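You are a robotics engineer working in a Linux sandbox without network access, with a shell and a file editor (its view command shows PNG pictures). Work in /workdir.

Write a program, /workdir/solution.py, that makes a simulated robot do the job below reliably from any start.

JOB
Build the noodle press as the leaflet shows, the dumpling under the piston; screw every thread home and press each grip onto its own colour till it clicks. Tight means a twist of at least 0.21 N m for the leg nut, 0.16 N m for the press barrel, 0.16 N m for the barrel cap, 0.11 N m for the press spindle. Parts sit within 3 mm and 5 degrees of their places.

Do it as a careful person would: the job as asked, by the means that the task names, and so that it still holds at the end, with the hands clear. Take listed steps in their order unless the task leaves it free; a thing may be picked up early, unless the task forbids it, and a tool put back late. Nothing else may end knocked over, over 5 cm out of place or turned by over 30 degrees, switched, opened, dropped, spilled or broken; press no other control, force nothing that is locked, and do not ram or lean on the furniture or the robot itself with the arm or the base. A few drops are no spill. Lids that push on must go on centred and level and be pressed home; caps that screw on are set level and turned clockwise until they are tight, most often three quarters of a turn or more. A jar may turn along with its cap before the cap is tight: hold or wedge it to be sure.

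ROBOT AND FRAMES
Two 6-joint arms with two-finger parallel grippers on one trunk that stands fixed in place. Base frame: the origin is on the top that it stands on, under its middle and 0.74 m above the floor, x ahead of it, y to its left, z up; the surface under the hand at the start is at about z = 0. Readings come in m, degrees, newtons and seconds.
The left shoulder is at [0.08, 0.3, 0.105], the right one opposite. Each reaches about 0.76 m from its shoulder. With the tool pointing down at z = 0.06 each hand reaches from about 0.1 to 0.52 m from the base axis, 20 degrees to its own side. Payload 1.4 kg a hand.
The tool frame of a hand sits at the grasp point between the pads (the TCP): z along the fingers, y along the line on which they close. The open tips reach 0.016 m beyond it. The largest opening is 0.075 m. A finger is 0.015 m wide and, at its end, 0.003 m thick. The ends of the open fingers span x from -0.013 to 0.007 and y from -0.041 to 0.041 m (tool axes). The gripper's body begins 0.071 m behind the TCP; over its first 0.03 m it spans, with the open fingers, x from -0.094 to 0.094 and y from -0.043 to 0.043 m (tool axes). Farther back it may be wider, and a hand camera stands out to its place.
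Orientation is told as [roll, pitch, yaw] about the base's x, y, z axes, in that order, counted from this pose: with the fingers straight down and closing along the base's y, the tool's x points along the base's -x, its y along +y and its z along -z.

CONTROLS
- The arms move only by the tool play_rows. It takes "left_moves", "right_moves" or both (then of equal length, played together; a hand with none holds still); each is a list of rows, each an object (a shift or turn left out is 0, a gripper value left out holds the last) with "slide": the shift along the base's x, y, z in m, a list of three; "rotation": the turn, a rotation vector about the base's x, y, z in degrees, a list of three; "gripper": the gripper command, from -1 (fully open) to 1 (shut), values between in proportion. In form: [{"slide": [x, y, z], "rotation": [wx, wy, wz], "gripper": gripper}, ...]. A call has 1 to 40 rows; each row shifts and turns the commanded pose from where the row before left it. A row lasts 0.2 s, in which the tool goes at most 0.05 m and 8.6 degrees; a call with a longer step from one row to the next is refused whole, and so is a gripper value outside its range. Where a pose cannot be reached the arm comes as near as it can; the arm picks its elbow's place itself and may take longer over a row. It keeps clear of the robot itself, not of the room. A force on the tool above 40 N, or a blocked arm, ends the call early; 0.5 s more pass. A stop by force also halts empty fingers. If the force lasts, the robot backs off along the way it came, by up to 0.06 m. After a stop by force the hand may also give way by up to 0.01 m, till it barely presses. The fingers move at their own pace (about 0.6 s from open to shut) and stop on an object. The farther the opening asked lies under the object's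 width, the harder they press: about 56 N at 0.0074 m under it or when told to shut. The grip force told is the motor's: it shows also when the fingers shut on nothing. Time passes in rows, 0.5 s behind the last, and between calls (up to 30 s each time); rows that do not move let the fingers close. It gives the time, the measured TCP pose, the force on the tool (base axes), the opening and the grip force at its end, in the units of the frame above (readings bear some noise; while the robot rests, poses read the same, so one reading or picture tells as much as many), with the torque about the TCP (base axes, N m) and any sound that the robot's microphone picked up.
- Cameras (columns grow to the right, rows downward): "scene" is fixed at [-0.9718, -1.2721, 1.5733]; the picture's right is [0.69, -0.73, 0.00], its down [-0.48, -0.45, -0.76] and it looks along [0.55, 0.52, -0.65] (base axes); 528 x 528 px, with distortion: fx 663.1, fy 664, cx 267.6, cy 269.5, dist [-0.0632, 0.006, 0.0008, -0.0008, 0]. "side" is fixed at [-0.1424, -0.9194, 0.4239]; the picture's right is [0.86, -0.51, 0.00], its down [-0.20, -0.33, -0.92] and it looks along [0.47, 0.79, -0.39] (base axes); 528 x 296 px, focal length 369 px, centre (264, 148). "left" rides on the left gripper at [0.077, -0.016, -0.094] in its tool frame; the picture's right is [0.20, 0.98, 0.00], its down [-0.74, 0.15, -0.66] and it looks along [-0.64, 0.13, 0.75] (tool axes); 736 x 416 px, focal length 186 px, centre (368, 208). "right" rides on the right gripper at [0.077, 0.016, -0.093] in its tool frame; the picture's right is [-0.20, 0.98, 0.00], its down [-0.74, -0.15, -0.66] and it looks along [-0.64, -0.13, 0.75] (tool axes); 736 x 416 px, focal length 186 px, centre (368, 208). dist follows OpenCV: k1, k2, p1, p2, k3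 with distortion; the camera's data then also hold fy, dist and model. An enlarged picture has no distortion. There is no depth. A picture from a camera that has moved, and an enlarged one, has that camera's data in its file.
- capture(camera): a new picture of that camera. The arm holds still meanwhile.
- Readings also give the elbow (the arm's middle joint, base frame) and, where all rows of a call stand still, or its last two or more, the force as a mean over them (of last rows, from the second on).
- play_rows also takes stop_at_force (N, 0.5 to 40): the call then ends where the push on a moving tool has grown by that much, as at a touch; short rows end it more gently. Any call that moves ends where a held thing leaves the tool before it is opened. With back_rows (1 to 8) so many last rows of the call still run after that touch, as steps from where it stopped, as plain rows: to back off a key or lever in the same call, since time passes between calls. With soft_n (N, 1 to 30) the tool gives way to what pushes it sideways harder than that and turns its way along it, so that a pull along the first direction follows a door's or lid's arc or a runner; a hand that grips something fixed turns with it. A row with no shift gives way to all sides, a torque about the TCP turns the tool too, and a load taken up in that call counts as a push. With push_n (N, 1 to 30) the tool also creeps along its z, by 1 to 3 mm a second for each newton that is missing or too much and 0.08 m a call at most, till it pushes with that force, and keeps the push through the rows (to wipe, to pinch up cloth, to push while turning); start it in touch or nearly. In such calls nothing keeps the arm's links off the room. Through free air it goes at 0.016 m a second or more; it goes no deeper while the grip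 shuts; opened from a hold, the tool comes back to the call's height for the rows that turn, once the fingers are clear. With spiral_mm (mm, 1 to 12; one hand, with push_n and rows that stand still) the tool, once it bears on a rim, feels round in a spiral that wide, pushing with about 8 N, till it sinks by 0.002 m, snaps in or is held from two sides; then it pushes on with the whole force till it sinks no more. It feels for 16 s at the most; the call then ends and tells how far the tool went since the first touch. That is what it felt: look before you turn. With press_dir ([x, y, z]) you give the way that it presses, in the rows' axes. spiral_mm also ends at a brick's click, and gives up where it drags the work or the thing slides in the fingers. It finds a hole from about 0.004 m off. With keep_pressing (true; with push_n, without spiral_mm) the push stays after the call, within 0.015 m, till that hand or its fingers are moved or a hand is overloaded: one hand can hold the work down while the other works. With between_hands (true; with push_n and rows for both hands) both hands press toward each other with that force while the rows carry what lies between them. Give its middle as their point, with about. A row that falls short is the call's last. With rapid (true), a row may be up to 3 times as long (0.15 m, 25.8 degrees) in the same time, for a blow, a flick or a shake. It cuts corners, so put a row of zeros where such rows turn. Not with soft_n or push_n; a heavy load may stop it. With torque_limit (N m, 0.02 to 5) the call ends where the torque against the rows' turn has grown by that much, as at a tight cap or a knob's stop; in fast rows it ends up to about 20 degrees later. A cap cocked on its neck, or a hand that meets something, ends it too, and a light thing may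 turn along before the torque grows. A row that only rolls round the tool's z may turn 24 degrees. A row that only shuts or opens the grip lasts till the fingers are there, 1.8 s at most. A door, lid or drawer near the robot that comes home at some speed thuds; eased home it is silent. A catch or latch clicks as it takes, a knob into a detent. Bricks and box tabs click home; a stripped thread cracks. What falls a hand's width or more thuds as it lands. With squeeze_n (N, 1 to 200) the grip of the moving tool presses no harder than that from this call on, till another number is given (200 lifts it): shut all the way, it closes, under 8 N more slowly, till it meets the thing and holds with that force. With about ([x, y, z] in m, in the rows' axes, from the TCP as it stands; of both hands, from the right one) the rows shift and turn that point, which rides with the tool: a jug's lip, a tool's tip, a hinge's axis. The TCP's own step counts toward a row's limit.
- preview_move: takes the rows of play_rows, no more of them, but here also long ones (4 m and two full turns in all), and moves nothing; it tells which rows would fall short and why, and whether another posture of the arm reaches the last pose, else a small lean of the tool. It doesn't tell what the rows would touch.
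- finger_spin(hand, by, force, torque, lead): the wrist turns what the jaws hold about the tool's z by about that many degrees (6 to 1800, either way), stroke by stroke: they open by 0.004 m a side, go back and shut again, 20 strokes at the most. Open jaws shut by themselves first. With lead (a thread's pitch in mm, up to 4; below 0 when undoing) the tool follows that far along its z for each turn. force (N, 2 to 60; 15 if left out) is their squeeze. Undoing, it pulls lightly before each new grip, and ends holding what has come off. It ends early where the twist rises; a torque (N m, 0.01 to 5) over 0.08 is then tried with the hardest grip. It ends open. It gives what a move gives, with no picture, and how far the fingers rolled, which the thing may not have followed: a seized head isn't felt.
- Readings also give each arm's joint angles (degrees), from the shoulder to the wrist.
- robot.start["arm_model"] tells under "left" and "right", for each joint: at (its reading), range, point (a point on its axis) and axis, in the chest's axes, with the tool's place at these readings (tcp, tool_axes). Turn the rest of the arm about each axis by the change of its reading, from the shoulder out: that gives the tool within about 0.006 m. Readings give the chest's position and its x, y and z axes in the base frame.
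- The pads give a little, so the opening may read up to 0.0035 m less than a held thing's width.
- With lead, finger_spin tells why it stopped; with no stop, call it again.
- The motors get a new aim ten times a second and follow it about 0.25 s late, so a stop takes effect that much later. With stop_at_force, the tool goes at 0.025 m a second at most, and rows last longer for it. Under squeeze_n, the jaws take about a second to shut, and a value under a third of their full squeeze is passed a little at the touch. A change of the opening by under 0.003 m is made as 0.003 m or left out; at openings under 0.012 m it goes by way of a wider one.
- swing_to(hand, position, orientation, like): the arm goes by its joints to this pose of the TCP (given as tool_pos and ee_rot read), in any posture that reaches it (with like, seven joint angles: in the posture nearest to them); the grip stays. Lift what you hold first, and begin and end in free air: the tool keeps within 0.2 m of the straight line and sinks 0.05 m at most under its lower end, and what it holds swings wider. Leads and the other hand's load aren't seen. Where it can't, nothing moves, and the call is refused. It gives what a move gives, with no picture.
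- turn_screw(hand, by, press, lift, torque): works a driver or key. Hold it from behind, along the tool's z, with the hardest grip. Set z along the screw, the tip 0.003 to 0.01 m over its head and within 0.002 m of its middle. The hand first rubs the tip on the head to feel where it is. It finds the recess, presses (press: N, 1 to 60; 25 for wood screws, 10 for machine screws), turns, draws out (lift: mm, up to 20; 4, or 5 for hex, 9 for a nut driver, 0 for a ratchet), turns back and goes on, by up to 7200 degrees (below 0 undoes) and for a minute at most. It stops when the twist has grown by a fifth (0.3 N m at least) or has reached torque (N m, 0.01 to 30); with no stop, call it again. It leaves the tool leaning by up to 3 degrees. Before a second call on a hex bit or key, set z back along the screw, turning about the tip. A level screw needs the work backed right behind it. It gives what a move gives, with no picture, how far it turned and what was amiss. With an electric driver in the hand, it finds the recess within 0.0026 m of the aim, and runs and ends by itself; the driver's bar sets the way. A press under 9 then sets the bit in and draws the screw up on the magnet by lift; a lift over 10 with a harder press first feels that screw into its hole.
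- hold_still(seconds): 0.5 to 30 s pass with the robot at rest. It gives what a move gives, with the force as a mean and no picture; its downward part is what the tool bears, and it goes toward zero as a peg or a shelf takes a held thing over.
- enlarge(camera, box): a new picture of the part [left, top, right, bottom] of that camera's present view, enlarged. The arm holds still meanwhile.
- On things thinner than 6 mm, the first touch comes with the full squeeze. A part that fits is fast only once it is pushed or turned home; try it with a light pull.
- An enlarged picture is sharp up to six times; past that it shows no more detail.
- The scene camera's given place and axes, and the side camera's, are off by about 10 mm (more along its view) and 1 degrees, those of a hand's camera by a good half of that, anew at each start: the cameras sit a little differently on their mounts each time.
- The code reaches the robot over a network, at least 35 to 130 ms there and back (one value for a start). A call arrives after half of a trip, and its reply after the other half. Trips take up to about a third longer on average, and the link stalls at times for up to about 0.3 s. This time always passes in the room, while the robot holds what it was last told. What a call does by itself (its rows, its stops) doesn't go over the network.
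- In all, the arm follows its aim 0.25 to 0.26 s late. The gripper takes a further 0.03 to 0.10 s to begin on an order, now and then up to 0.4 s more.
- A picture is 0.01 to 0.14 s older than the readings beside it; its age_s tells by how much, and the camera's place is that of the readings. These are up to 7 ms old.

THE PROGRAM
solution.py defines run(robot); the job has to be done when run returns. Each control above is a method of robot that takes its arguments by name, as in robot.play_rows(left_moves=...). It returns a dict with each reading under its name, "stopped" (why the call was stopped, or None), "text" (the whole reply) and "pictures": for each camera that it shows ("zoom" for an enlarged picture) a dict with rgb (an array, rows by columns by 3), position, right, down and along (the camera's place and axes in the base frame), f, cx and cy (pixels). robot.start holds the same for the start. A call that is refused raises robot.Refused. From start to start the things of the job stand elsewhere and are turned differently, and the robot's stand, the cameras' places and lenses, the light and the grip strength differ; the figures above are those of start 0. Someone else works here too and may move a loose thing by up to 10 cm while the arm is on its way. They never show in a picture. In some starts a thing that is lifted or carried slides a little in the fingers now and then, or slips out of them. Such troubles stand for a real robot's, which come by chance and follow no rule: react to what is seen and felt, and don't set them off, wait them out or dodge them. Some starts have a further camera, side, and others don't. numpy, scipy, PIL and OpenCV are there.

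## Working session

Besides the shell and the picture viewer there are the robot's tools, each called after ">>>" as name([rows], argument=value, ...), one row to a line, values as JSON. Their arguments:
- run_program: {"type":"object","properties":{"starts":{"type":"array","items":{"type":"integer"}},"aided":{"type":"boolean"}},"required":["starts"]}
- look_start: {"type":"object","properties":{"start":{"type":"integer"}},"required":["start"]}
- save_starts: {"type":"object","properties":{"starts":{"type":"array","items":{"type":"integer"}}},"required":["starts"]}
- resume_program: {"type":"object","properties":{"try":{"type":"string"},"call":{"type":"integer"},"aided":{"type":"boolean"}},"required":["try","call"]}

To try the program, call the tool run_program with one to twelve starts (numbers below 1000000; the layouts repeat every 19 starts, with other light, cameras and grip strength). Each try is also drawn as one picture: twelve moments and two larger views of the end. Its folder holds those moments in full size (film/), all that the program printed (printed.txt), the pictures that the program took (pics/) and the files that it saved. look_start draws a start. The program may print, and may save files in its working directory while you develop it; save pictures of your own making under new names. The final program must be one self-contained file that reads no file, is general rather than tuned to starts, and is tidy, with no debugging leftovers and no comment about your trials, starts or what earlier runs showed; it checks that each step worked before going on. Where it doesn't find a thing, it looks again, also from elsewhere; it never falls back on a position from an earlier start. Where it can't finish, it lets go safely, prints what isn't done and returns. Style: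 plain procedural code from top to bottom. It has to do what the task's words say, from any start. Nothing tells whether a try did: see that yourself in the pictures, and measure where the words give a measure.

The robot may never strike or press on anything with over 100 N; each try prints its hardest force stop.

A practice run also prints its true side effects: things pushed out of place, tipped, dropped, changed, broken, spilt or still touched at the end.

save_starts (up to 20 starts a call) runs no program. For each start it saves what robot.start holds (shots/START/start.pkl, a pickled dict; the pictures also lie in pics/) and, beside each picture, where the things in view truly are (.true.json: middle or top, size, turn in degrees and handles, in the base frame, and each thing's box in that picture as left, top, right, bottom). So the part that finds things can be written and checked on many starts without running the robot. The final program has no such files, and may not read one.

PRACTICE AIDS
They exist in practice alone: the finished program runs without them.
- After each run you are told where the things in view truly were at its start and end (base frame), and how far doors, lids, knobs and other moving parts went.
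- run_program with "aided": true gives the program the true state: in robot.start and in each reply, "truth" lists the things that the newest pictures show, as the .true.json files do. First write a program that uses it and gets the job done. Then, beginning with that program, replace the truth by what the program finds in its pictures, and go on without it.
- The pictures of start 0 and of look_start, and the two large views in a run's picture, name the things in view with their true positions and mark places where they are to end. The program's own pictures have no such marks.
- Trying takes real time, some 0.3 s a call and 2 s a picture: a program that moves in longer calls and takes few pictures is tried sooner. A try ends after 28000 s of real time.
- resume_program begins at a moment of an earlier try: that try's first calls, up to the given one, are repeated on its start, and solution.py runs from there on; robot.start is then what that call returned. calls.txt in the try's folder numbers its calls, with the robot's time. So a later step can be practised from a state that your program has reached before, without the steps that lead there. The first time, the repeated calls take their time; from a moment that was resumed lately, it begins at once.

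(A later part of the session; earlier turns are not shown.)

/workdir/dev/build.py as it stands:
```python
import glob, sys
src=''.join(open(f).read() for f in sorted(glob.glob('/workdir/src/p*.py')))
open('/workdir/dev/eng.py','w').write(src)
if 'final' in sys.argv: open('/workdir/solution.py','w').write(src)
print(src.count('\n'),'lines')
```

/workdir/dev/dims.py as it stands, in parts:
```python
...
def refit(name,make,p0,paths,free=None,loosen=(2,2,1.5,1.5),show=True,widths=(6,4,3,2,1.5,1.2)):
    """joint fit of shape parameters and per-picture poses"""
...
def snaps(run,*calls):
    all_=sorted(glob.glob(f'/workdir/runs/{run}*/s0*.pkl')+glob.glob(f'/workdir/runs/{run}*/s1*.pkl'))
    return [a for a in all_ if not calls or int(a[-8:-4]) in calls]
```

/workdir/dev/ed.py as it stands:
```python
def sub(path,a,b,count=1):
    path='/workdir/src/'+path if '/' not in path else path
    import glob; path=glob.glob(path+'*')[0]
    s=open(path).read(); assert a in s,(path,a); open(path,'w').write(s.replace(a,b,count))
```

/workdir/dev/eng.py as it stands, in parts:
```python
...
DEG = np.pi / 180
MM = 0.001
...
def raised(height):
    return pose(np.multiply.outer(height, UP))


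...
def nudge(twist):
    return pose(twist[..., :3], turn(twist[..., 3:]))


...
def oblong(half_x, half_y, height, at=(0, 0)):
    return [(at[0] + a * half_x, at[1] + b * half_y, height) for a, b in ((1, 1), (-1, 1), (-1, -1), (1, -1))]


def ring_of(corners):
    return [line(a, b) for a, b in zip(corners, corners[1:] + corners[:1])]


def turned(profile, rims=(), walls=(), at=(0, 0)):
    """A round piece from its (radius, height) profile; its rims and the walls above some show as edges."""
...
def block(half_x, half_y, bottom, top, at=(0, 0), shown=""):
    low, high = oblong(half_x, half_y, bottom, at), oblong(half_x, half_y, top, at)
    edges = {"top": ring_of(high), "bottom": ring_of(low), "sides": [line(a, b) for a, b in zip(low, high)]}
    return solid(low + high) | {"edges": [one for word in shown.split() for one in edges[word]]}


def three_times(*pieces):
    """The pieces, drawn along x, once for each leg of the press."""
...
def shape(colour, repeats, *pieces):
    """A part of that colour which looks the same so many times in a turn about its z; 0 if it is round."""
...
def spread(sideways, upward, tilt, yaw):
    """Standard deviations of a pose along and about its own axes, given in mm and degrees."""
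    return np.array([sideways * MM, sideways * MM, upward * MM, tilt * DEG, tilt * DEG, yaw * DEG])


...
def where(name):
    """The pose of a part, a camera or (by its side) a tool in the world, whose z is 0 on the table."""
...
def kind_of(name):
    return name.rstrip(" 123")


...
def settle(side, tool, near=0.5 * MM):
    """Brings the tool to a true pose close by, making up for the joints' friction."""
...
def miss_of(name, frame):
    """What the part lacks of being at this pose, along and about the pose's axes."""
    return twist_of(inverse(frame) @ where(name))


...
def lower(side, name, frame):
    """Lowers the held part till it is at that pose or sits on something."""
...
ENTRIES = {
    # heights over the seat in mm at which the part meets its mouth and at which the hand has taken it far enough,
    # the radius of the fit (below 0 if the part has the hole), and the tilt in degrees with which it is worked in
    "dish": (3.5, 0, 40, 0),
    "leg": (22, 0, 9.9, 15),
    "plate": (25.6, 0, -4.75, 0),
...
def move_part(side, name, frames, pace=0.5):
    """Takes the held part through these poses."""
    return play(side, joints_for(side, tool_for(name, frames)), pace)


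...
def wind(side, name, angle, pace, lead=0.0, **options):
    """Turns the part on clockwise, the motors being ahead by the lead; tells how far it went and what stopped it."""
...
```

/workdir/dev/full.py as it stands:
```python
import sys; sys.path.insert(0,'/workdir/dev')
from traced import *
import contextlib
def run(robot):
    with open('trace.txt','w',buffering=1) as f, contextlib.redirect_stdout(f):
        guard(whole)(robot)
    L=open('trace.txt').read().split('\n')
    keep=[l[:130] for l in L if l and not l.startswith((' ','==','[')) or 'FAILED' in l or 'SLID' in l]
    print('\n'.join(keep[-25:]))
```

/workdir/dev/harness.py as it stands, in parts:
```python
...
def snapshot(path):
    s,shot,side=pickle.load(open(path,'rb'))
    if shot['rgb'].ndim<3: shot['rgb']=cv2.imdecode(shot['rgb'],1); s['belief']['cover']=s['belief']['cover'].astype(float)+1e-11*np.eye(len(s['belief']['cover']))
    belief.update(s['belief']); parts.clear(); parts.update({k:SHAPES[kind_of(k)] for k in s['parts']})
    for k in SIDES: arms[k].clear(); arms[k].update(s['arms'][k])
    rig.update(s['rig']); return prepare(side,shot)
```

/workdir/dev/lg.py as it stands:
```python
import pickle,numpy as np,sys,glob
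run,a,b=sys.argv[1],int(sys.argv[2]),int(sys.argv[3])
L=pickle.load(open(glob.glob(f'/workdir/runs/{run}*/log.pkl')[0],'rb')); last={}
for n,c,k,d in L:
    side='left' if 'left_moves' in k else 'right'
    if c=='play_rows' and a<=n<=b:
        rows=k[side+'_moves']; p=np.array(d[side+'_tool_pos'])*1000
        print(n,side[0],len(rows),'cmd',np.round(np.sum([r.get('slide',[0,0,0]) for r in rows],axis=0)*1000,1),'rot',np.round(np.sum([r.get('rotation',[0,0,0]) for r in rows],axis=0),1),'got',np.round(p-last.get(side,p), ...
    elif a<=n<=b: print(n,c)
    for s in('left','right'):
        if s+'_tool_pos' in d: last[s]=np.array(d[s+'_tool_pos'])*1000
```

View /workdir/pics/a.png

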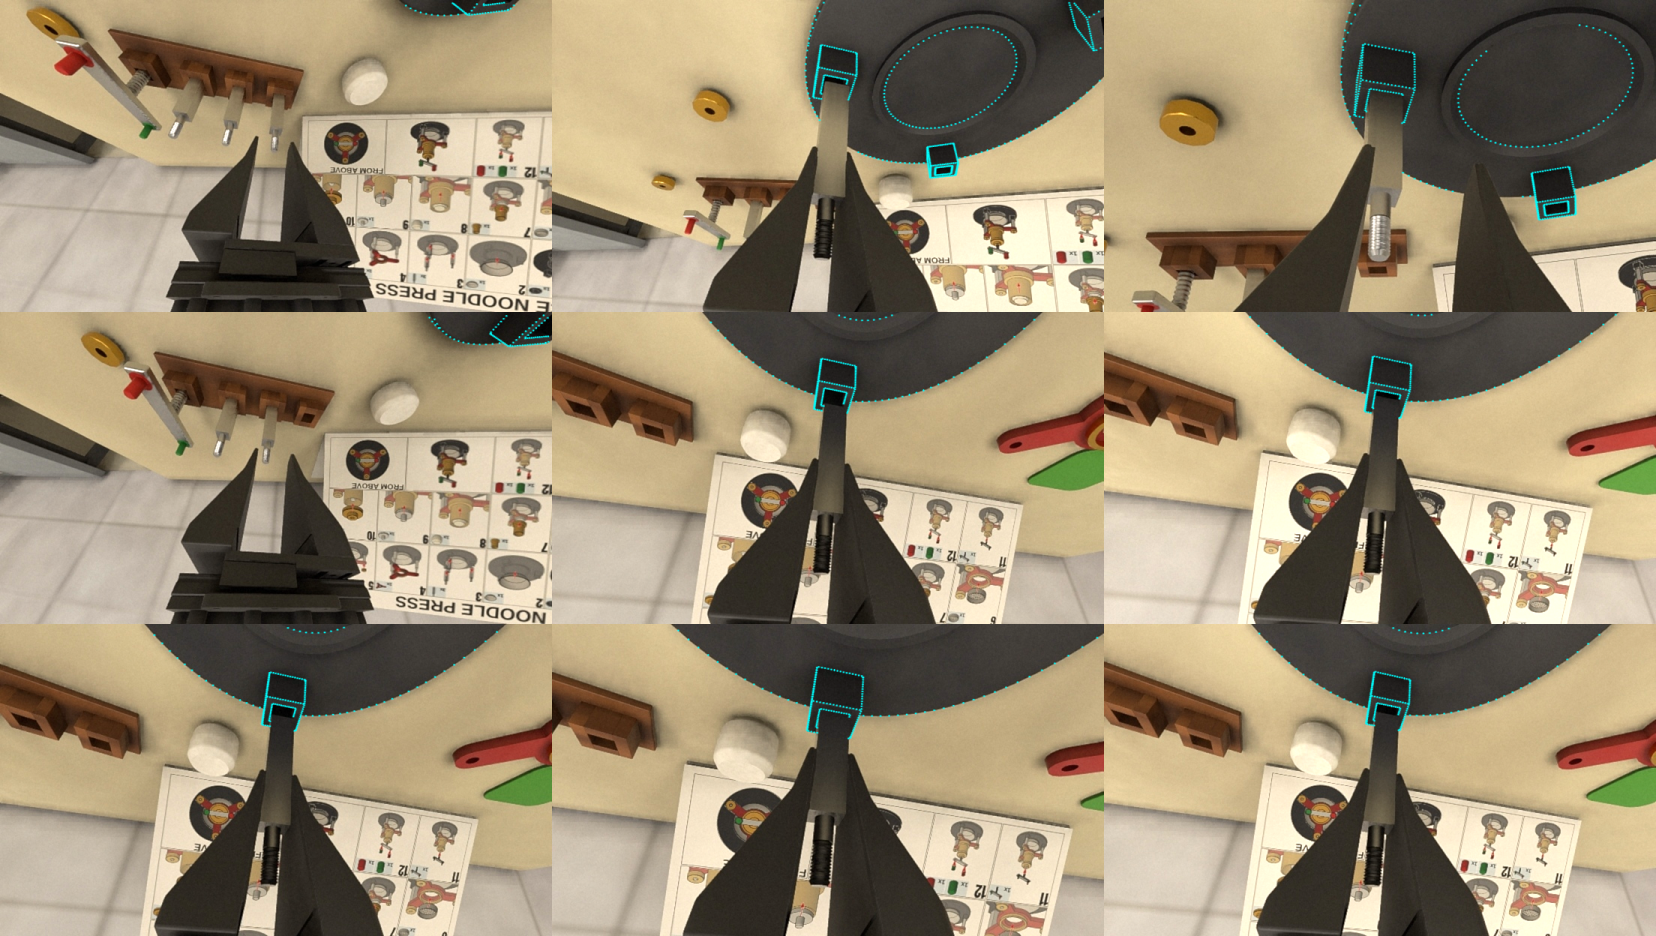

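```bash
cd /workdir; cat > /tmp/rf.py <<'E'
import sys; sys.path.insert(0,'/workdir/dev')
from dims import *
def make(R,hw,top,inn,z1,r1,ri,zr,ro,r0):
    return shape("dark", 3,
        turned([(r0, 0), (100, 12), (r1, z1), (ro+.01, 14), (ro, zr), (ri, zr), (ri-.01, 14), (0, 14)], (0, 2, 3, 4, 5, 6)),
        *three_times(block(hw, hw, 14, top, (R, 0), "top sides bottom"), {"edges": ring_of(oblong(inn, inn, top, (R, 0)))}))
fs=snaps('060')
import re
m={int(re.match(r'\[(\d+)',l).group(1)):l for l in open('runs/060_start1/matches.txt')}
sel=[f for f in fs if int(f[-8:-4])<330 and re.search(r'base 0\.[6-9]',m[int(f[-8:-4])])]
sel=[f for f in sel if int(f[-8:-4]) in (113,128,147,204,253,292,313,324,328)]+[f for f in sel if int(f[-8:-4])<100]
print([f[-8:-4] for f in sel])
p=refit('base',make,(80,11.4,36,7.3,13.5,99.7,42.5,18,46.5,100),sel)
pic=snapshot(snaps('060',128)[0]); a=pic['rgb']
a=(255*(a/255.)**.5).astype(np.uint8)
cv2.imwrite('pics/b.png',cv2.resize(a[0:260,280:736],None,fx=3,fy=3,interpolation=cv2.INTER_CUBIC)[:,:,::-1])
E
time python /tmp/rf.py
```

```text
['0113', '0128', '0147', '0204', '0253', '0292', '0313', '0324', '0328', '0071', '0078', '0081', '0088', '0092', '0095', '0098']
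base [79.97 11.44 35.52  7.13 12.78 99.71 42.34 18.   46.37 99.55] good [0.75 0.73 0.86 0.89 0.88 0.94 0.78 0.78 0.76 0.89 0.9  0.9  0.87 0.87 0.78 0.8 ]
real	0m20.575s
user	0m20.255s
sys	0m0.843s
```

View /workdir/pics/b.png

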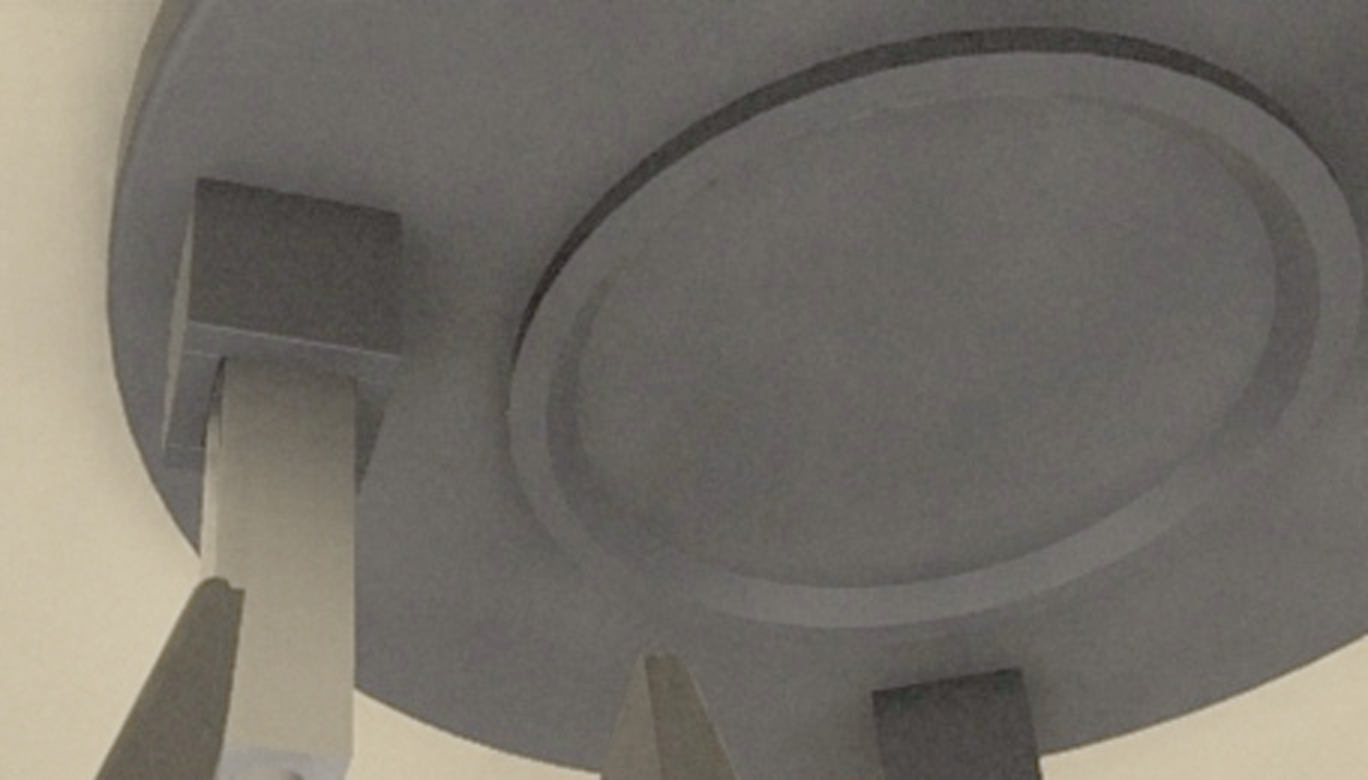

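```bash
cd /workdir; tail -32 runs/060*/trace.txt | cut -c1-190; sed -n 1,154p src/p1_arm.py | grep -n "^def \|^[A-Z_]* = " | cut -c1-140
```

```text
== [687] hover  sim 909 real 845 (waiting 755)
   [688 t909] fit [-2.9 -3.  38.4 -0.4  0.2] [-3.5 -2.8 39.  -0.2  0.1] F[ 0  0 -1] T-0.03 g15.5 [([0.33, 0.223], 36.0, 0, 0.202)]
   [692 t913] fit [ 1.5  1.3 25.3 -0.  -0.6] [-1.3  0.2 25.9  0.  -0.5] F[-1 -4  7] T0.01 g15.5 [([0.33, 0.228], 37.0, 0, 0.188)]
   [692 t913] entered [-1.3  0.2 25.9  0.  -0.5] F[-1 -4  7] T0.01 g15.5
True
== [692] entered  sim 913 real 851 (waiting 761)
down [693 t914] [-1.1  0.1 25.8 -0.1 -0.5] F[-1 -4  7] T0.08 g15.5 [([0.33, 0.228], 37.0, 0, 0.188)]
   [694 t914] fit [-1.1  0.1 25.8 -0.1 -0.5] [-1.4  0.  26.  -0.1 -0.5] F[-1 -4  7] T0.08 g15.5 [([0.33, 0.228], 37.0, 0, 0.188)]
   [695 t917] wind 19/20 tilt 46 z188.9 F[-3 -2  2] T0.02 g15.5 [([0.331, 0.228], 19.0, 0, 0.188)]
turn [695 t917] [ 0.1 -0.6 25.9 -0.2 -0.6] F[-3 -2  2] T0.02 g15.5 [([0.331, 0.228], 19.0, 0, 0.188)]
   [696 t919] wind 20/20 tilt 46 z188.5 F[ 0 -2  3] T0.07 g15.5 [([0.33, 0.227], -1.0, 0, 0.188)]
turn [696 t919] [-0.7 -1.3 25.5 -0.4 -0.9] F[ 0 -2  3] T0.07 g15.5 [([0.33, 0.227], -1.0, 0, 0.188)]
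   [697 t921] wind 19/20 tilt 46 z187.9 F[-2  0  1] T0.05 g15.5 [([0.33, 0.227], -21.0, 0, 0.187)]
turn [697 t921] [-1.3 -1.6 24.9 -0.2 -1.1] F[-2  0  1] T0.05 g15.5 [([0.33, 0.227], -21.0, 0, 0.187)]
   [698 t923] wind 19/20 tilt 47 z187.8 F[-3  1  1] T0.06 g15.5 [([0.33, 0.227], -40.0, 0, 0.187)]
turn [698 t923] [-1.4 -2.6 24.8 -0.5 -1.2] F[-3  1  1] T0.06 g15.5 [([0.33, 0.227], -40.0, 0, 0.187)]
   [699 t923] fit [-1.4 -2.6 24.8 -0.5 -1.2] [ 0.1 -1.  24.  -0.8 -1.3] F[-3  1  1] T0.06 g15.5 [([0.33, 0.227], -40.0, 0, 0.187)]
free [701 t926] [ 0.1 -1.  24.  -0.8 -1.3] F[-1  0 -1] T0.02 g26.5 [([0.33, 0.227], -40.0, 0, 0.187)]
   [702 t926] height 24.0
   [706 t933] wind 44/45 tilt 28 z187.5 F[-1  0  0] T0.07 g17.4 [([0.33, 0.227], -84.0, 0, 0.187)]
   [707 t933] height 23.8
Traceback (most recent call last):
  File "/workdir/dev/harness.py", line 58, in run
    try: work(robot)
         ~~~~^^^^^^^
  File "solution.py", line 21, in work
    eng.screw_home(side,name,holder,seat); withdraw(side); rig['done'].append(name); checkpoint('spindle')
    ~~~~~~~~~~~~~~^^^^^^^^^^^^^^^^^^^^^^^
  File "/workdir/dev/eng.py", line 2050, in screw_home
    raise Trouble("it did not come tight")
eng.Trouble: it did not come tight
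== [707] end  sim 933 real 883 (waiting 791)
14:DEG = np.pi / 180
15:MM = 0.001
16:UP = np.array([0.0, 0.0, 1.0])
17:SIDES = ("left", "right")
18:OTHER = {"left": "right", "right": "left"}
24:def turn(vector):
28:def turn_vector(axes):
32:def pose(position=(0, 0, 0), axes=np.eye(3)):
39:def spin(axis, angle):
48:def raised(height):
52:def inverse(frame):
57:def apply(frame, points):
63:def nudge(twist):
67:def twist_of(frame):
71:def adjoint(frame):
79:def between(first, last, shares):
84:def length(vectors):
88:def lean(frame):
92:def heading(frame):
98:ROOT = {"left": np.array([0.06, 0.3, 0.105]), "right": np.array([0.06, -0.3, 0.105])}
99:LINKS = np.array([[0, 0, 0], [0.02, 0, 0], [0, 0, 0.264], [0.245, 0, 0.06], [0, 0, -0.074], [0, 0, 0]])
100:LINK_MASS = np.array([0, 1.4, 0.95, 0.4, 0.35, 0.6])
101:LINK_MIDDLE = np.array([[0, 0, 0], [0, 0, 0.132], [0.13, 0, 0.05], [0, 0, -0.06], [0, 0, -0.01], [0, 0, -0.07]])
102:JOINT_AXIS = (2, 1, 1, 1, 0, 2)
103:JOINT_LOW = np.array([-170, -86, -86, -176, -86, -116]) * DEG
104:JOINT_HIGH = np.array([170, 116, 83, -3, 86, 116]) * DEG
105:DOWNWARD = spin(1, np.pi)
106:WRIST_TO_TOOL = pose([-0.044, 0, -0.1663]) @ DOWNWARD
107:WIDEST = 0.075
110:def chain(joints):
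118:def solve_chain(tool):
135:def joint_room(joints):
140:def gravity_torques(joints):
150:def camera_mount(side):
```

```bash
cd /workdir; PYTHONPATH=dev python - <<'E'
from ed import sub
sub('p2','''        turned([(100, 0), (100, 12), (98.5, 14), (47, 14), (46, 17.5), (42.5, 17.5), (42, 14), (0, 14)], (0, 2, 5)),
        *three_times(block(11.4, 11.4, 14, 36, (80, 0), "top sides"), {"edges": ring_of(oblong(7.3, 7.3, 36, (80, 0)))})),''',
'''        turned([(99.7, 0), (99.7, 13), (98, 14), (46.4, 14), (46.4, 18), (42.3, 18), (39, 14), (0, 14)], (0, 1, 3, 4)),
        *three_times(block(11.4, 11.4, 14, 35.7, (80, 0), "top bottom sides"),
                     {"edges": ring_of(oblong(7.2, 7.2, 35.7, (80, 0)))})),''')
sub('p8','''            lower(side, name, where(holder) @ seat @ raised(enough * MM))
        look_at_fit''','''            work_down(side, name, where(holder) @ seat @ raised(enough * MM))
            if miss_of(name, mouth)[2] < -6.5 * MM:
                return True
        look_at_fit''')
sub('p8','''def slack_of(name):''','''def work_down(side, name, frame):
    """Lowers a part that has entered, and rocks a leg or the plate where it jams on the way."""
    lower(side, name, frame)
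    for _ in range(3 * (kind_of(name) in ("leg", "plate"))):
        if not 2 * MM < miss_of(name, frame)[2] < (ENTRIES[kind_of(name)][0] - 4) * MM:
            return
        angles = np.linspace(0, 4 * np.pi, 25)[1:]
        sway = np.c_[np.cos(angles), np.sin(angles), -angles / 8, np.sin(angles), np.cos(angles), np.sin(angles / 2)]
        move_part(side, name, where(name) @ nudge(sway * spread(2, 2, 1.5, 1)), 0.25)
        lower(side, name, frame)


def slack_of(name):''')
sub('pa','''    if name == "dumpling":
        settle(''','''    if name == "spindle":
        wind(side, name, 80 * DEG, 0.5)
    if name == "dumpling":
        settle(''')
E
python dev/build.py; cp dev/full.py solution.py
```

```text
2266 lines
```

>>> run_program(starts=[2], aided=true)

```text
start 2: the program ran to its end; ended at 450 s after 641 calls; force stops 0; side effects: none; picture: runs/061_start2/film.png
truly, at the start (base frame, m): press base middle [0.188, -0.054, 0.018], turned 107.0 degrees; noodle dish middle [0.168, 0.456, 0.014], turned -174.0 degrees; press leg middle [0.411, -0.177, 0.054], turned -81.0 degrees; press leg middle [0.419, -0.226, 0.054], turned -81.0 degrees; press leg middle [0.427, -0.276, 0.054], turned -81.0 degrees; press top plate middle [0.255, 0.209, 0.009], turned 97.0 degrees; noodle die middle [0.441, 0.003, 0.008], turned 168.0 degrees; rice dumpling middle [0.516, 0.412, 0.018], turned 87.0 degrees; press piston middle [0.155, -0.424, 0.015], turned -28.0 degrees; leg nut middle [0.343, -0.241, 0.007], turned -87.0 degrees; leg nut middle [0.164, -0.274, 0.007], turned -24.0 degrees; leg nut middle [0.428, -0.44, 0.007], turned -16.0 degrees; press barrel middle [0.332, 0.402, 0.039], turned 110.0 degrees; barrel cap middle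 [0.306, -0.463, 0.014], turned -24.0 degrees; press spindle middle [0.437, -0.335, 0.046], turned 9.0 degrees; red spindle grip middle [0.254, -0.279, 0.011], turned 138.0 degrees
truly, at the end (base frame, m): press base middle [0.188, -0.054, 0.018], turned 107.0 degrees; noodle dish middle [0.188, -0.055, 0.028], turned 78.0 degrees; press leg middle [0.246, -0.109, 0.062], turned -43.0 degrees; press leg middle [0.205, 0.024, 0.062], turned -13.0 degrees; press leg middle [0.253, -0.171, 0.007], turned -131.0 degrees; press top plate middle [0.255, 0.209, 0.009], turned 97.0 degrees; noodle die middle [0.441, 0.003, 0.008], turned 168.0 degrees; press piston middle [0.155, -0.424, 0.015], turned -28.0 degrees; leg nut middle [0.343, -0.241, 0.007], turned -87.0 degrees; leg nut middle [0.164, -0.274, 0.007], turned -24.0 degrees; leg nut middle [0.428, -0.44, 0.007], turned -16.0 degrees; press barrel middle [0.332, 0.402, 0.039], turned 110.0 degrees; barrel cap middle [0.306, -0.463, 0.014], turned -24.0 degrees; press spindle middle [0.437, -0.335, 0.046], turned 9.0 degrees; red spindle grip middle [0.254, -0.279, 0.011], turned 138.0 degrees; green spindle grip middle [0.183, -0.222, 0.011], turned 108.0 degrees
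leg 3: it slipped out of the hand
leg 3: the way to it is blocked
leg 3: the way to it is blocked
leg 3: the way to it is blocked
leg 3: no grasp was found
leg 3: no grasp was found
leg 3: no grasp was found
leg 3: no grasp was found
leg 3: no grasp was found
leg 3: no grasp was found
[636 t368] FAILED leg 3 [([0.253, -0.171], -131.0, 90, 0.0)]
Not done: leg 3, plate, nut 1, nut 2, nut 3, die, barrel, dumpling, piston, cap, spindle, red grip, green grip
```

```bash
cd /workdir; ls -d runs/06*
```

```text
runs/060_start1
runs/061_start2
```

```bash
cd /workdir; cat > /workdir/dev/tr.sh <<'E'
#!/bin/bash
grep -v "wind\|height\|^==\|entered" /workdir/runs/$1*/trace.txt | cut -c1-${2:-160}
E
chmod +x dev/tr.sh; dev/tr.sh 061
```

```text
  gauge [-7.58 -3.26  0.59] median 1.4 missing: []
[150 t169] take dish left cost 0.78 placing 0.53 tilt 33 [ 0.156  0.453 -0.   ]
   [172 t195] fit [-0.4 -2.4 16.3 -0.6 -0.5] [ 0.   1.4 15.2 -0.6 -1. ] F[ 3 -2  0] T-0.04 g4.5 [([0.19, -0.056], 78.0, 1, 0.028)]
   [177 t202] lowered [-0.3  0.2 -1.   0.   0. ] F[-2  2  1] T0.00 g4.5 [([0.187, -0.055], 78.0, 0, 0.014)]
   [178 t202] fit [-0.3  0.2 -1.   0.   0. ] [ 0.6 -0.2 -0.8 -0.1 -0.1] F[-2  2  1] T0.00 g4.5 [([0.187, -0.055], 78.0, 0, 0.014)]
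[181 t205] DONE dish [([0.188, -0.055], 78.0, 0, 0.014)]
[181 t205] take leg 1 right cost 0.75 placing 0.47 tilt 15 [ 0.405 -0.172  0.006]
   [201 t233] fit [ 1.4  0.7 34.3  0.3 -0.5] [ 1.6  1.6 34.5  0.3 -0.5] F[0 0 0] T0.06 g13.4 [([0.247, -0.106], -43.0, 1, 0.047)]
   [210 t248] lowered [ 0.2  0.   0.2 -0.4 -0.1] F[0 1 9] T-0.01 g13.4 [([0.247, -0.108], -42.0, 1, 0.014)]
[214 t252] DONE leg 1 [([0.246, -0.109], -43.0, 0, 0.014)]
[214 t252] take leg 2 right cost 0.59 placing 0.33 tilt 15 [ 0.41  -0.225  0.006]
   [231 t272] fit [-0.6 -3.3 32.5  0.  -0.1] [-0.6 -4.  32.5 -0.  -0.3] F[3 3 0] T0.00 g13.4 [([0.209, 0.022], -13.0, 1, 0.046)]
   [237 t280] fit [-0.2  1.  21.3 -0.2 -0.3] [-0.4  1.4 21.9 -0.3 -0.4] F[-2 -3  5] T-0.04 g13.4 [([0.204, 0.023], -12.0, 1, 0.036)]
   [239 t282] fit [ 0.   0.7 26.6 -0.2 -0.1] [-0.2  1.1 26.1 -0.1 -0.1] F[-1  0 -3] T0.01 g13.4 [([0.204, 0.023], -12.0, 1, 0.04)]
   [245 t291] fit [-0.6 -0.8 21.2  0.  -0.4] [-1.  -1.3 21.8 -0.  -0.4] F[-1 -3  6] T0.05 g13.4 [([0.207, 0.022], -14.0, 1, 0.036)]
   [247 t293] fit [-1.6 -1.  28.1  0.1 -0.2] [-1.8 -1.1 27.7  0.1 -0.1] F[ 0 -1 -1] T-0.05 g13.4 [([0.206, 0.021], -14.0, 1, 0.041)]
   [256 t307] lowered [ 1.6  0.   0.6 -0.4  0.2] F[0 1 4] T-0.09 g13.4 [([0.205, 0.025], -12.0, 1, 0.015)]
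[260 t312] DONE leg 2 [([0.205, 0.024], -13.0, 0, 0.014)]
[260 t312] take leg 3 right cost 0.74 placing 0.47 tilt 15 [ 0.423 -0.276  0.005]
   [277] TROUBLE in order
leg 3: it slipped out of the hand
[279 t335] find leg 3
[284 t337] found leg 3 [ 0.273 -0.134  0.007] lean 86 [([0.253, -0.171], -131.0, 90, 0.0)]
[295 t340] take leg 3 right cost 4.86 placing 3.20 tilt 45 [ 0.273 -0.134  0.007]
   [300] right hand out of reach, approached as far as the arm can: row 3 (row 3: the arm would meet the robot's body; short by 0.007 m and 4.0 degrees)
leg 3: the way to it is blocked
[309 t352] take leg 3 right cost 3.78 placing 2.20 tilt 52 [ 0.273 -0.134  0.007]
   [313] right hand out of reach, approached as far as the arm can: row 3 (row 3: the arm would meet the robot's body; short by 0.004 m and 2.0 degrees)
leg 3: the way to it is blocked
[317 t360] take leg 3 right cost 5.53 placing 2.77 tilt 45 [ 0.273 -0.134  0.007]
leg 3: the way to it is blocked
leg 3: no grasp was found
leg 3: no grasp was found
leg 3: no grasp was found
leg 3: no grasp was found
leg 3: no grasp was found
leg 3: no grasp was found
[636 t368] FAILED leg 3 [([0.253, -0.171], -131.0, 90, 0.0)]
Not done: leg 3, plate, nut 1, nut 2, nut 3, die, barrel, dumpling, piston, cap, spindle, red grip, green grip
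```

View /workdir/runs/061_start2/film.png

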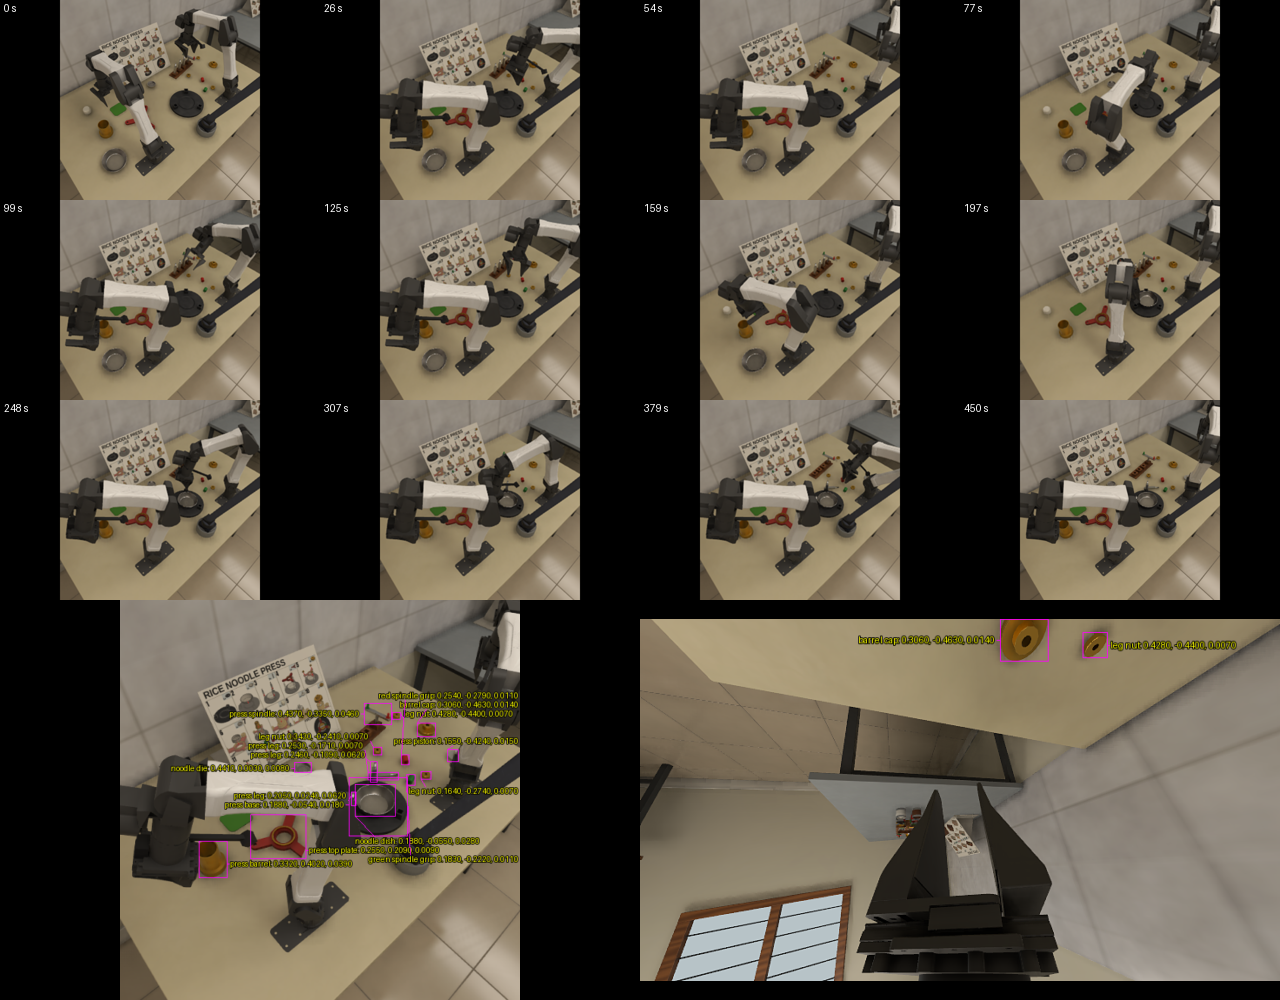

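```bash
cd /workdir; python dev/lg.py 061 270 279 | cut -c1-260; grep -l "TROUBLE\|left the tool" runs/*/trace.txt runs/*/printed.txt 2>/dev/null | head -20
```

```text
270 r 2 cmd [-0.1  3.3  2.1] rot [ 0.8 -0.3 -1. ] got [-0.3  1.4  0.1] F [-0.4, -0.8, -0.5] gap 0.0285  {} 
271 r 2 cmd [-0.1 -1.5 -0.2] rot [-0.6 -0.1  0.6] got [-0.5 -0.1 -0.5] F [3.0, -0.4, 1.3] gap 0.0285  {} 
272 r 1 cmd [0 0 0] rot [0 0 0] got [ 0.1 -0.5  0.1] F [2.6, -0.1, 2.5] gap 0.0134  {'squeeze_n': 200} 
273 enlarge
274 r 5 cmd [-2.6  0.2 41.3] rot [ 0.3  0.9 -0.1] got [-0.2  0.8 40.6] F [-1.0, -0.7, -3.0] gap 0.0134  {} 
275 enlarge
276 preview_move
278 r 1 cmd [0 0 0] rot [0 0 0] got [-157.9  174.6   70.4] F [0.8, 0.7, 1.1] gap 0.012  {'squeeze_n': 200} 
279 r 4 cmd [-11.5 -16.   36.4] rot [-0.1  0.2  0.5] got [ -8.8 -15.5  35.9] F [-0.9, -0.3, -2.5] gap 0.012  {} 
runs/052_start1/trace.txt
runs/053_start1/trace.txt
runs/054_start1/trace.txt
runs/061_start2/trace.txt
runs/012_start0/printed.txt
runs/025_start0/printed.txt
runs/043_start0/printed.txt
runs/045_start0/printed.txt
```

```bash
cd /workdir; for r in 012 025 043 045; do echo "--$r"; grep -B3 -A1 "TROUBLE\|left the tool" runs/$r*/printed.txt | cut -c1-170 | head -12; done; sed -n 272,280p runs/061*/calls.txt | cut -c1-200
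```

```text
--012
   [115] leg 1 0.92
   [120] leg 1 0.77
   [126] leg 1 0.99
   [127] stopped: stopped in row 5 (right hand): the held thing left the tool; the commanded pose is now the measured one
   [128] leg 1 0.07
--025
      nut 109.0 leg -32.0 base ([0.271, -0.11, 0.018], -90.0) [('right_mean force', [7.46, 1.6, 6.38])]
[406] t554 turned 94.3 F [11. -2.  7.] T [ 0.11 -0.01  0.04] gap 10.9/19N 
      nut 109.0 leg -32.0 base ([0.271, -0.11, 0.018], -90.0) [('right_mean force', [11.04, -1.97, 6.97])]
   [407] stopped in row 3 (right hand): the held thing left the tool; the commanded pose is now the measured one
[407] t556 turned 98.5 F [ 1.1 -1.5  2.3] T [0.04 0.09 0.01] gap 0.0/43N 
--043
   [708] plate 0.91 barrel 0.60
[708] t965 loose F [0.7 1.  0.3] T [ 0.   -0.01 -0.03] gap 68.9/0N [ 4.6  2.1  5.1 -4.4  7.2 -7.8]
[711] tilt30 134/135 sum 134 11.8s F [-1.7, -3.8, -0.8] 0.1 [4.5 2.  4.3] hand [-0.4  0.8  0.3] [(-19.0, 8, 0.092)]
   [716] stopped in row 6 (right hand): the held thing left the tool; the commanded pose is now the measured one
[716] tilt30 71/135 sum 204 9.0s F [0.3, -2.6, -0.3] 0.04 [4.4 2.  4. ] hand [ 2.1  4.2 -0.6] [(-63.0, 0, 0.1)]
--045
   [679] barrel 0.66
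   [685] barrel 0.64
   [687] barrel 0.78
   [688] TROUBLE in order
[688] Trouble it slipped out of the hand
272 325.9 s play_rows
273 326.1 s enlarge
274 328.1 s play_rows
275 328.3 s enlarge
276 329.4 s preview_move
277 332.6 s play_rows
278 333.7 s play_rows
279 335.1 s play_rows
280 335.3 s preview_move
```

```bash
cd /workdir; ls -t dev/*.py | head -30; grep -l "plan_move" dev/*.py /tmp/*.py 2>/dev/null; grep -n "def truth_poses" -A26 dev/dbg.py
```

```text
dev/eng.py
dev/exp_spindle.py
dev/traced.py
dev/harness.py
dev/fr5.py
dev/fr4.py
dev/fr3.py
dev/fr2.py
dev/fr1.py
dev/t14.py
dev/t13.py
dev/ed.py
dev/full.py
dev/sh.py
dev/t12.py
dev/t11.py
dev/t10.py
dev/lg.py
dev/steps.py
dev/dims.py
dev/layouts.py
dev/guardfit.py
dev/t9.py
dev/lag.py
dev/t8.py
dev/t6.py
dev/t7.py
dev/replay.py
dev/t5.py
dev/t4.py
dev/eng.py
dev/t13.py
dev/t8.py
/tmp/d.py
5:def truth_poses(truth):
6-    out={}
7-    for t in truth:
8-        if t['name'] not in NAMES: continue
9-        k=NAMES[t['name']]; R=spin(2,t['yaw']*DEG); c=np.array(t['centre'],float)
10-        if 'grip' in k and t['tilt']>45: T=pose([c[0],c[1],0.0102])@R@spin(1,90*DEG)@raised(-0.014)
11-        else: T=pose([c[0],c[1],max(t['foot_top_z'][0],0)])@R
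12-        if k=='plate': T=T@pose([0,-0.02,0])
13-        if k in('leg','nut'): k+=' %d'%(1+sum(n.startswith(k) for n in out))
14-        out[k]=T
15-    return out
16-def read_q(reply,side):
17-    ax=Rotation.from_euler("xyz",reply[side+"_ee_rot"],degrees=True).as_matrix()
18-    return solve_chain(pose(np.array(reply[side+"_tool_pos"])-ROOT[side],ax)@DOWNWARD)
19-def overlay(pic,names=None,gain=1.3,scale=1):
20-    im=cv2.convertScaleAbs(pic['rgb'],alpha=gain); im=cv2.resize(im,None,fx=scale,fy=scale,interpolation=cv2.INTER_CUBIC)
21-    C=inverse(where(pic['side']+' camera'))
22-    for n in names or parts:
23-        if not parts[n]['edges']: continue
24-        s,_=visible_edges(n,pic)
25-        if not len(s): continue
26-        u=(pixels_of(pic,apply(C@where(n),s[:,:3]))+.5)*scale-.5
27-        for p in u: cv2.circle(im,(int(p[0]*16),int(p[1]*16)),10,(0,255,255),-1,cv2.LINE_AA,4)
28-    return im
29-def sheet(ims,cols,path='/workdir/pics/a.png',size=None):
30-    if size: ims=[cv2.resize(i,size,interpolation=cv2.INTER_AREA) for i in ims]
31-    h=max(i.shape[0] for i in ims); w=max(i.shape[1] for i in ims); rows=-(-len(ims)//cols)
```

```bash
cd /workdir; cat dev/layouts.py; cat dev/guardfit.py | head -50
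```

```text
import json,glob,numpy as np
def layout(s):
    th={}
    for f in glob.glob(f'/workdir/shots/{s}/pics/*.true.json'):
        for t in json.load(open(f))['things']: th[(t['name'],tuple(t['centre']))]=t
    return [th[k] for k in sorted(th)]
import sys; sys.path.insert(0,'/workdir/dev')
from steps import *
import re
out,ql=pickle.load(open('/workdir/runs/031_start0/prev.pkl','rb'))
Bd=[];Free=[]
for gap,pole,qs,text in out:
    if 'every' in text: Free.append((gap,pole,qs[-1])); continue
    k=int(re.search(r'\(row (\d+)',text).group(1))-1
    if k>3: Bd.append((gap,pole,(qs[k]+qs[k-1])/2))
def dists(gap,q):
    fr=pose(ROOT['right'])@chain(q); hb0=hand_balls(gap); hb=moved_balls(fr[6],hb0); res={}
    nf=2*len(FINGER_BALLS); groups={'fing':slice(0,nf),'palm':slice(nf,nf+len(PALM_BALLS)),'cam':slice(nf+len(PALM_BALLS),None)}
    for g,s in groups.items():
        for link in (0,1):
            b=moved_balls(fr[link],ARM_BALLS[link]); res[g+str(link)]=(length(hb[s,None,:3]-b[:,:3])-hb[s,3:]-b[:,3]).min()
        res[g+'P']=(distance_to(SHAPES['pole'],hb[s,:3])-hb[s,3]).min()
    ab=np.vstack([moved_balls(fr[l],ARM_BALLS[l]) for l in (2,3)]); res['armP']=(distance_to(SHAPES['pole'],ab[:,:3])-ab[:,3]).min()
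    return res
if __name__=='__main__':
    import collections
    for nm,S in (('boundary',Bd),('free',Free)):
        D=collections.defaultdict(list)
        for gap,pole,q in S:
            r=dists(gap,q); k=min(r,key=r.get); D[k,gap].append(r[k]/MM)
        print(nm)
        for k in sorted(D): print('  ',k,len(D[k]),np.percentile(D[k],[0,10,50,90,100]).round(0))
```

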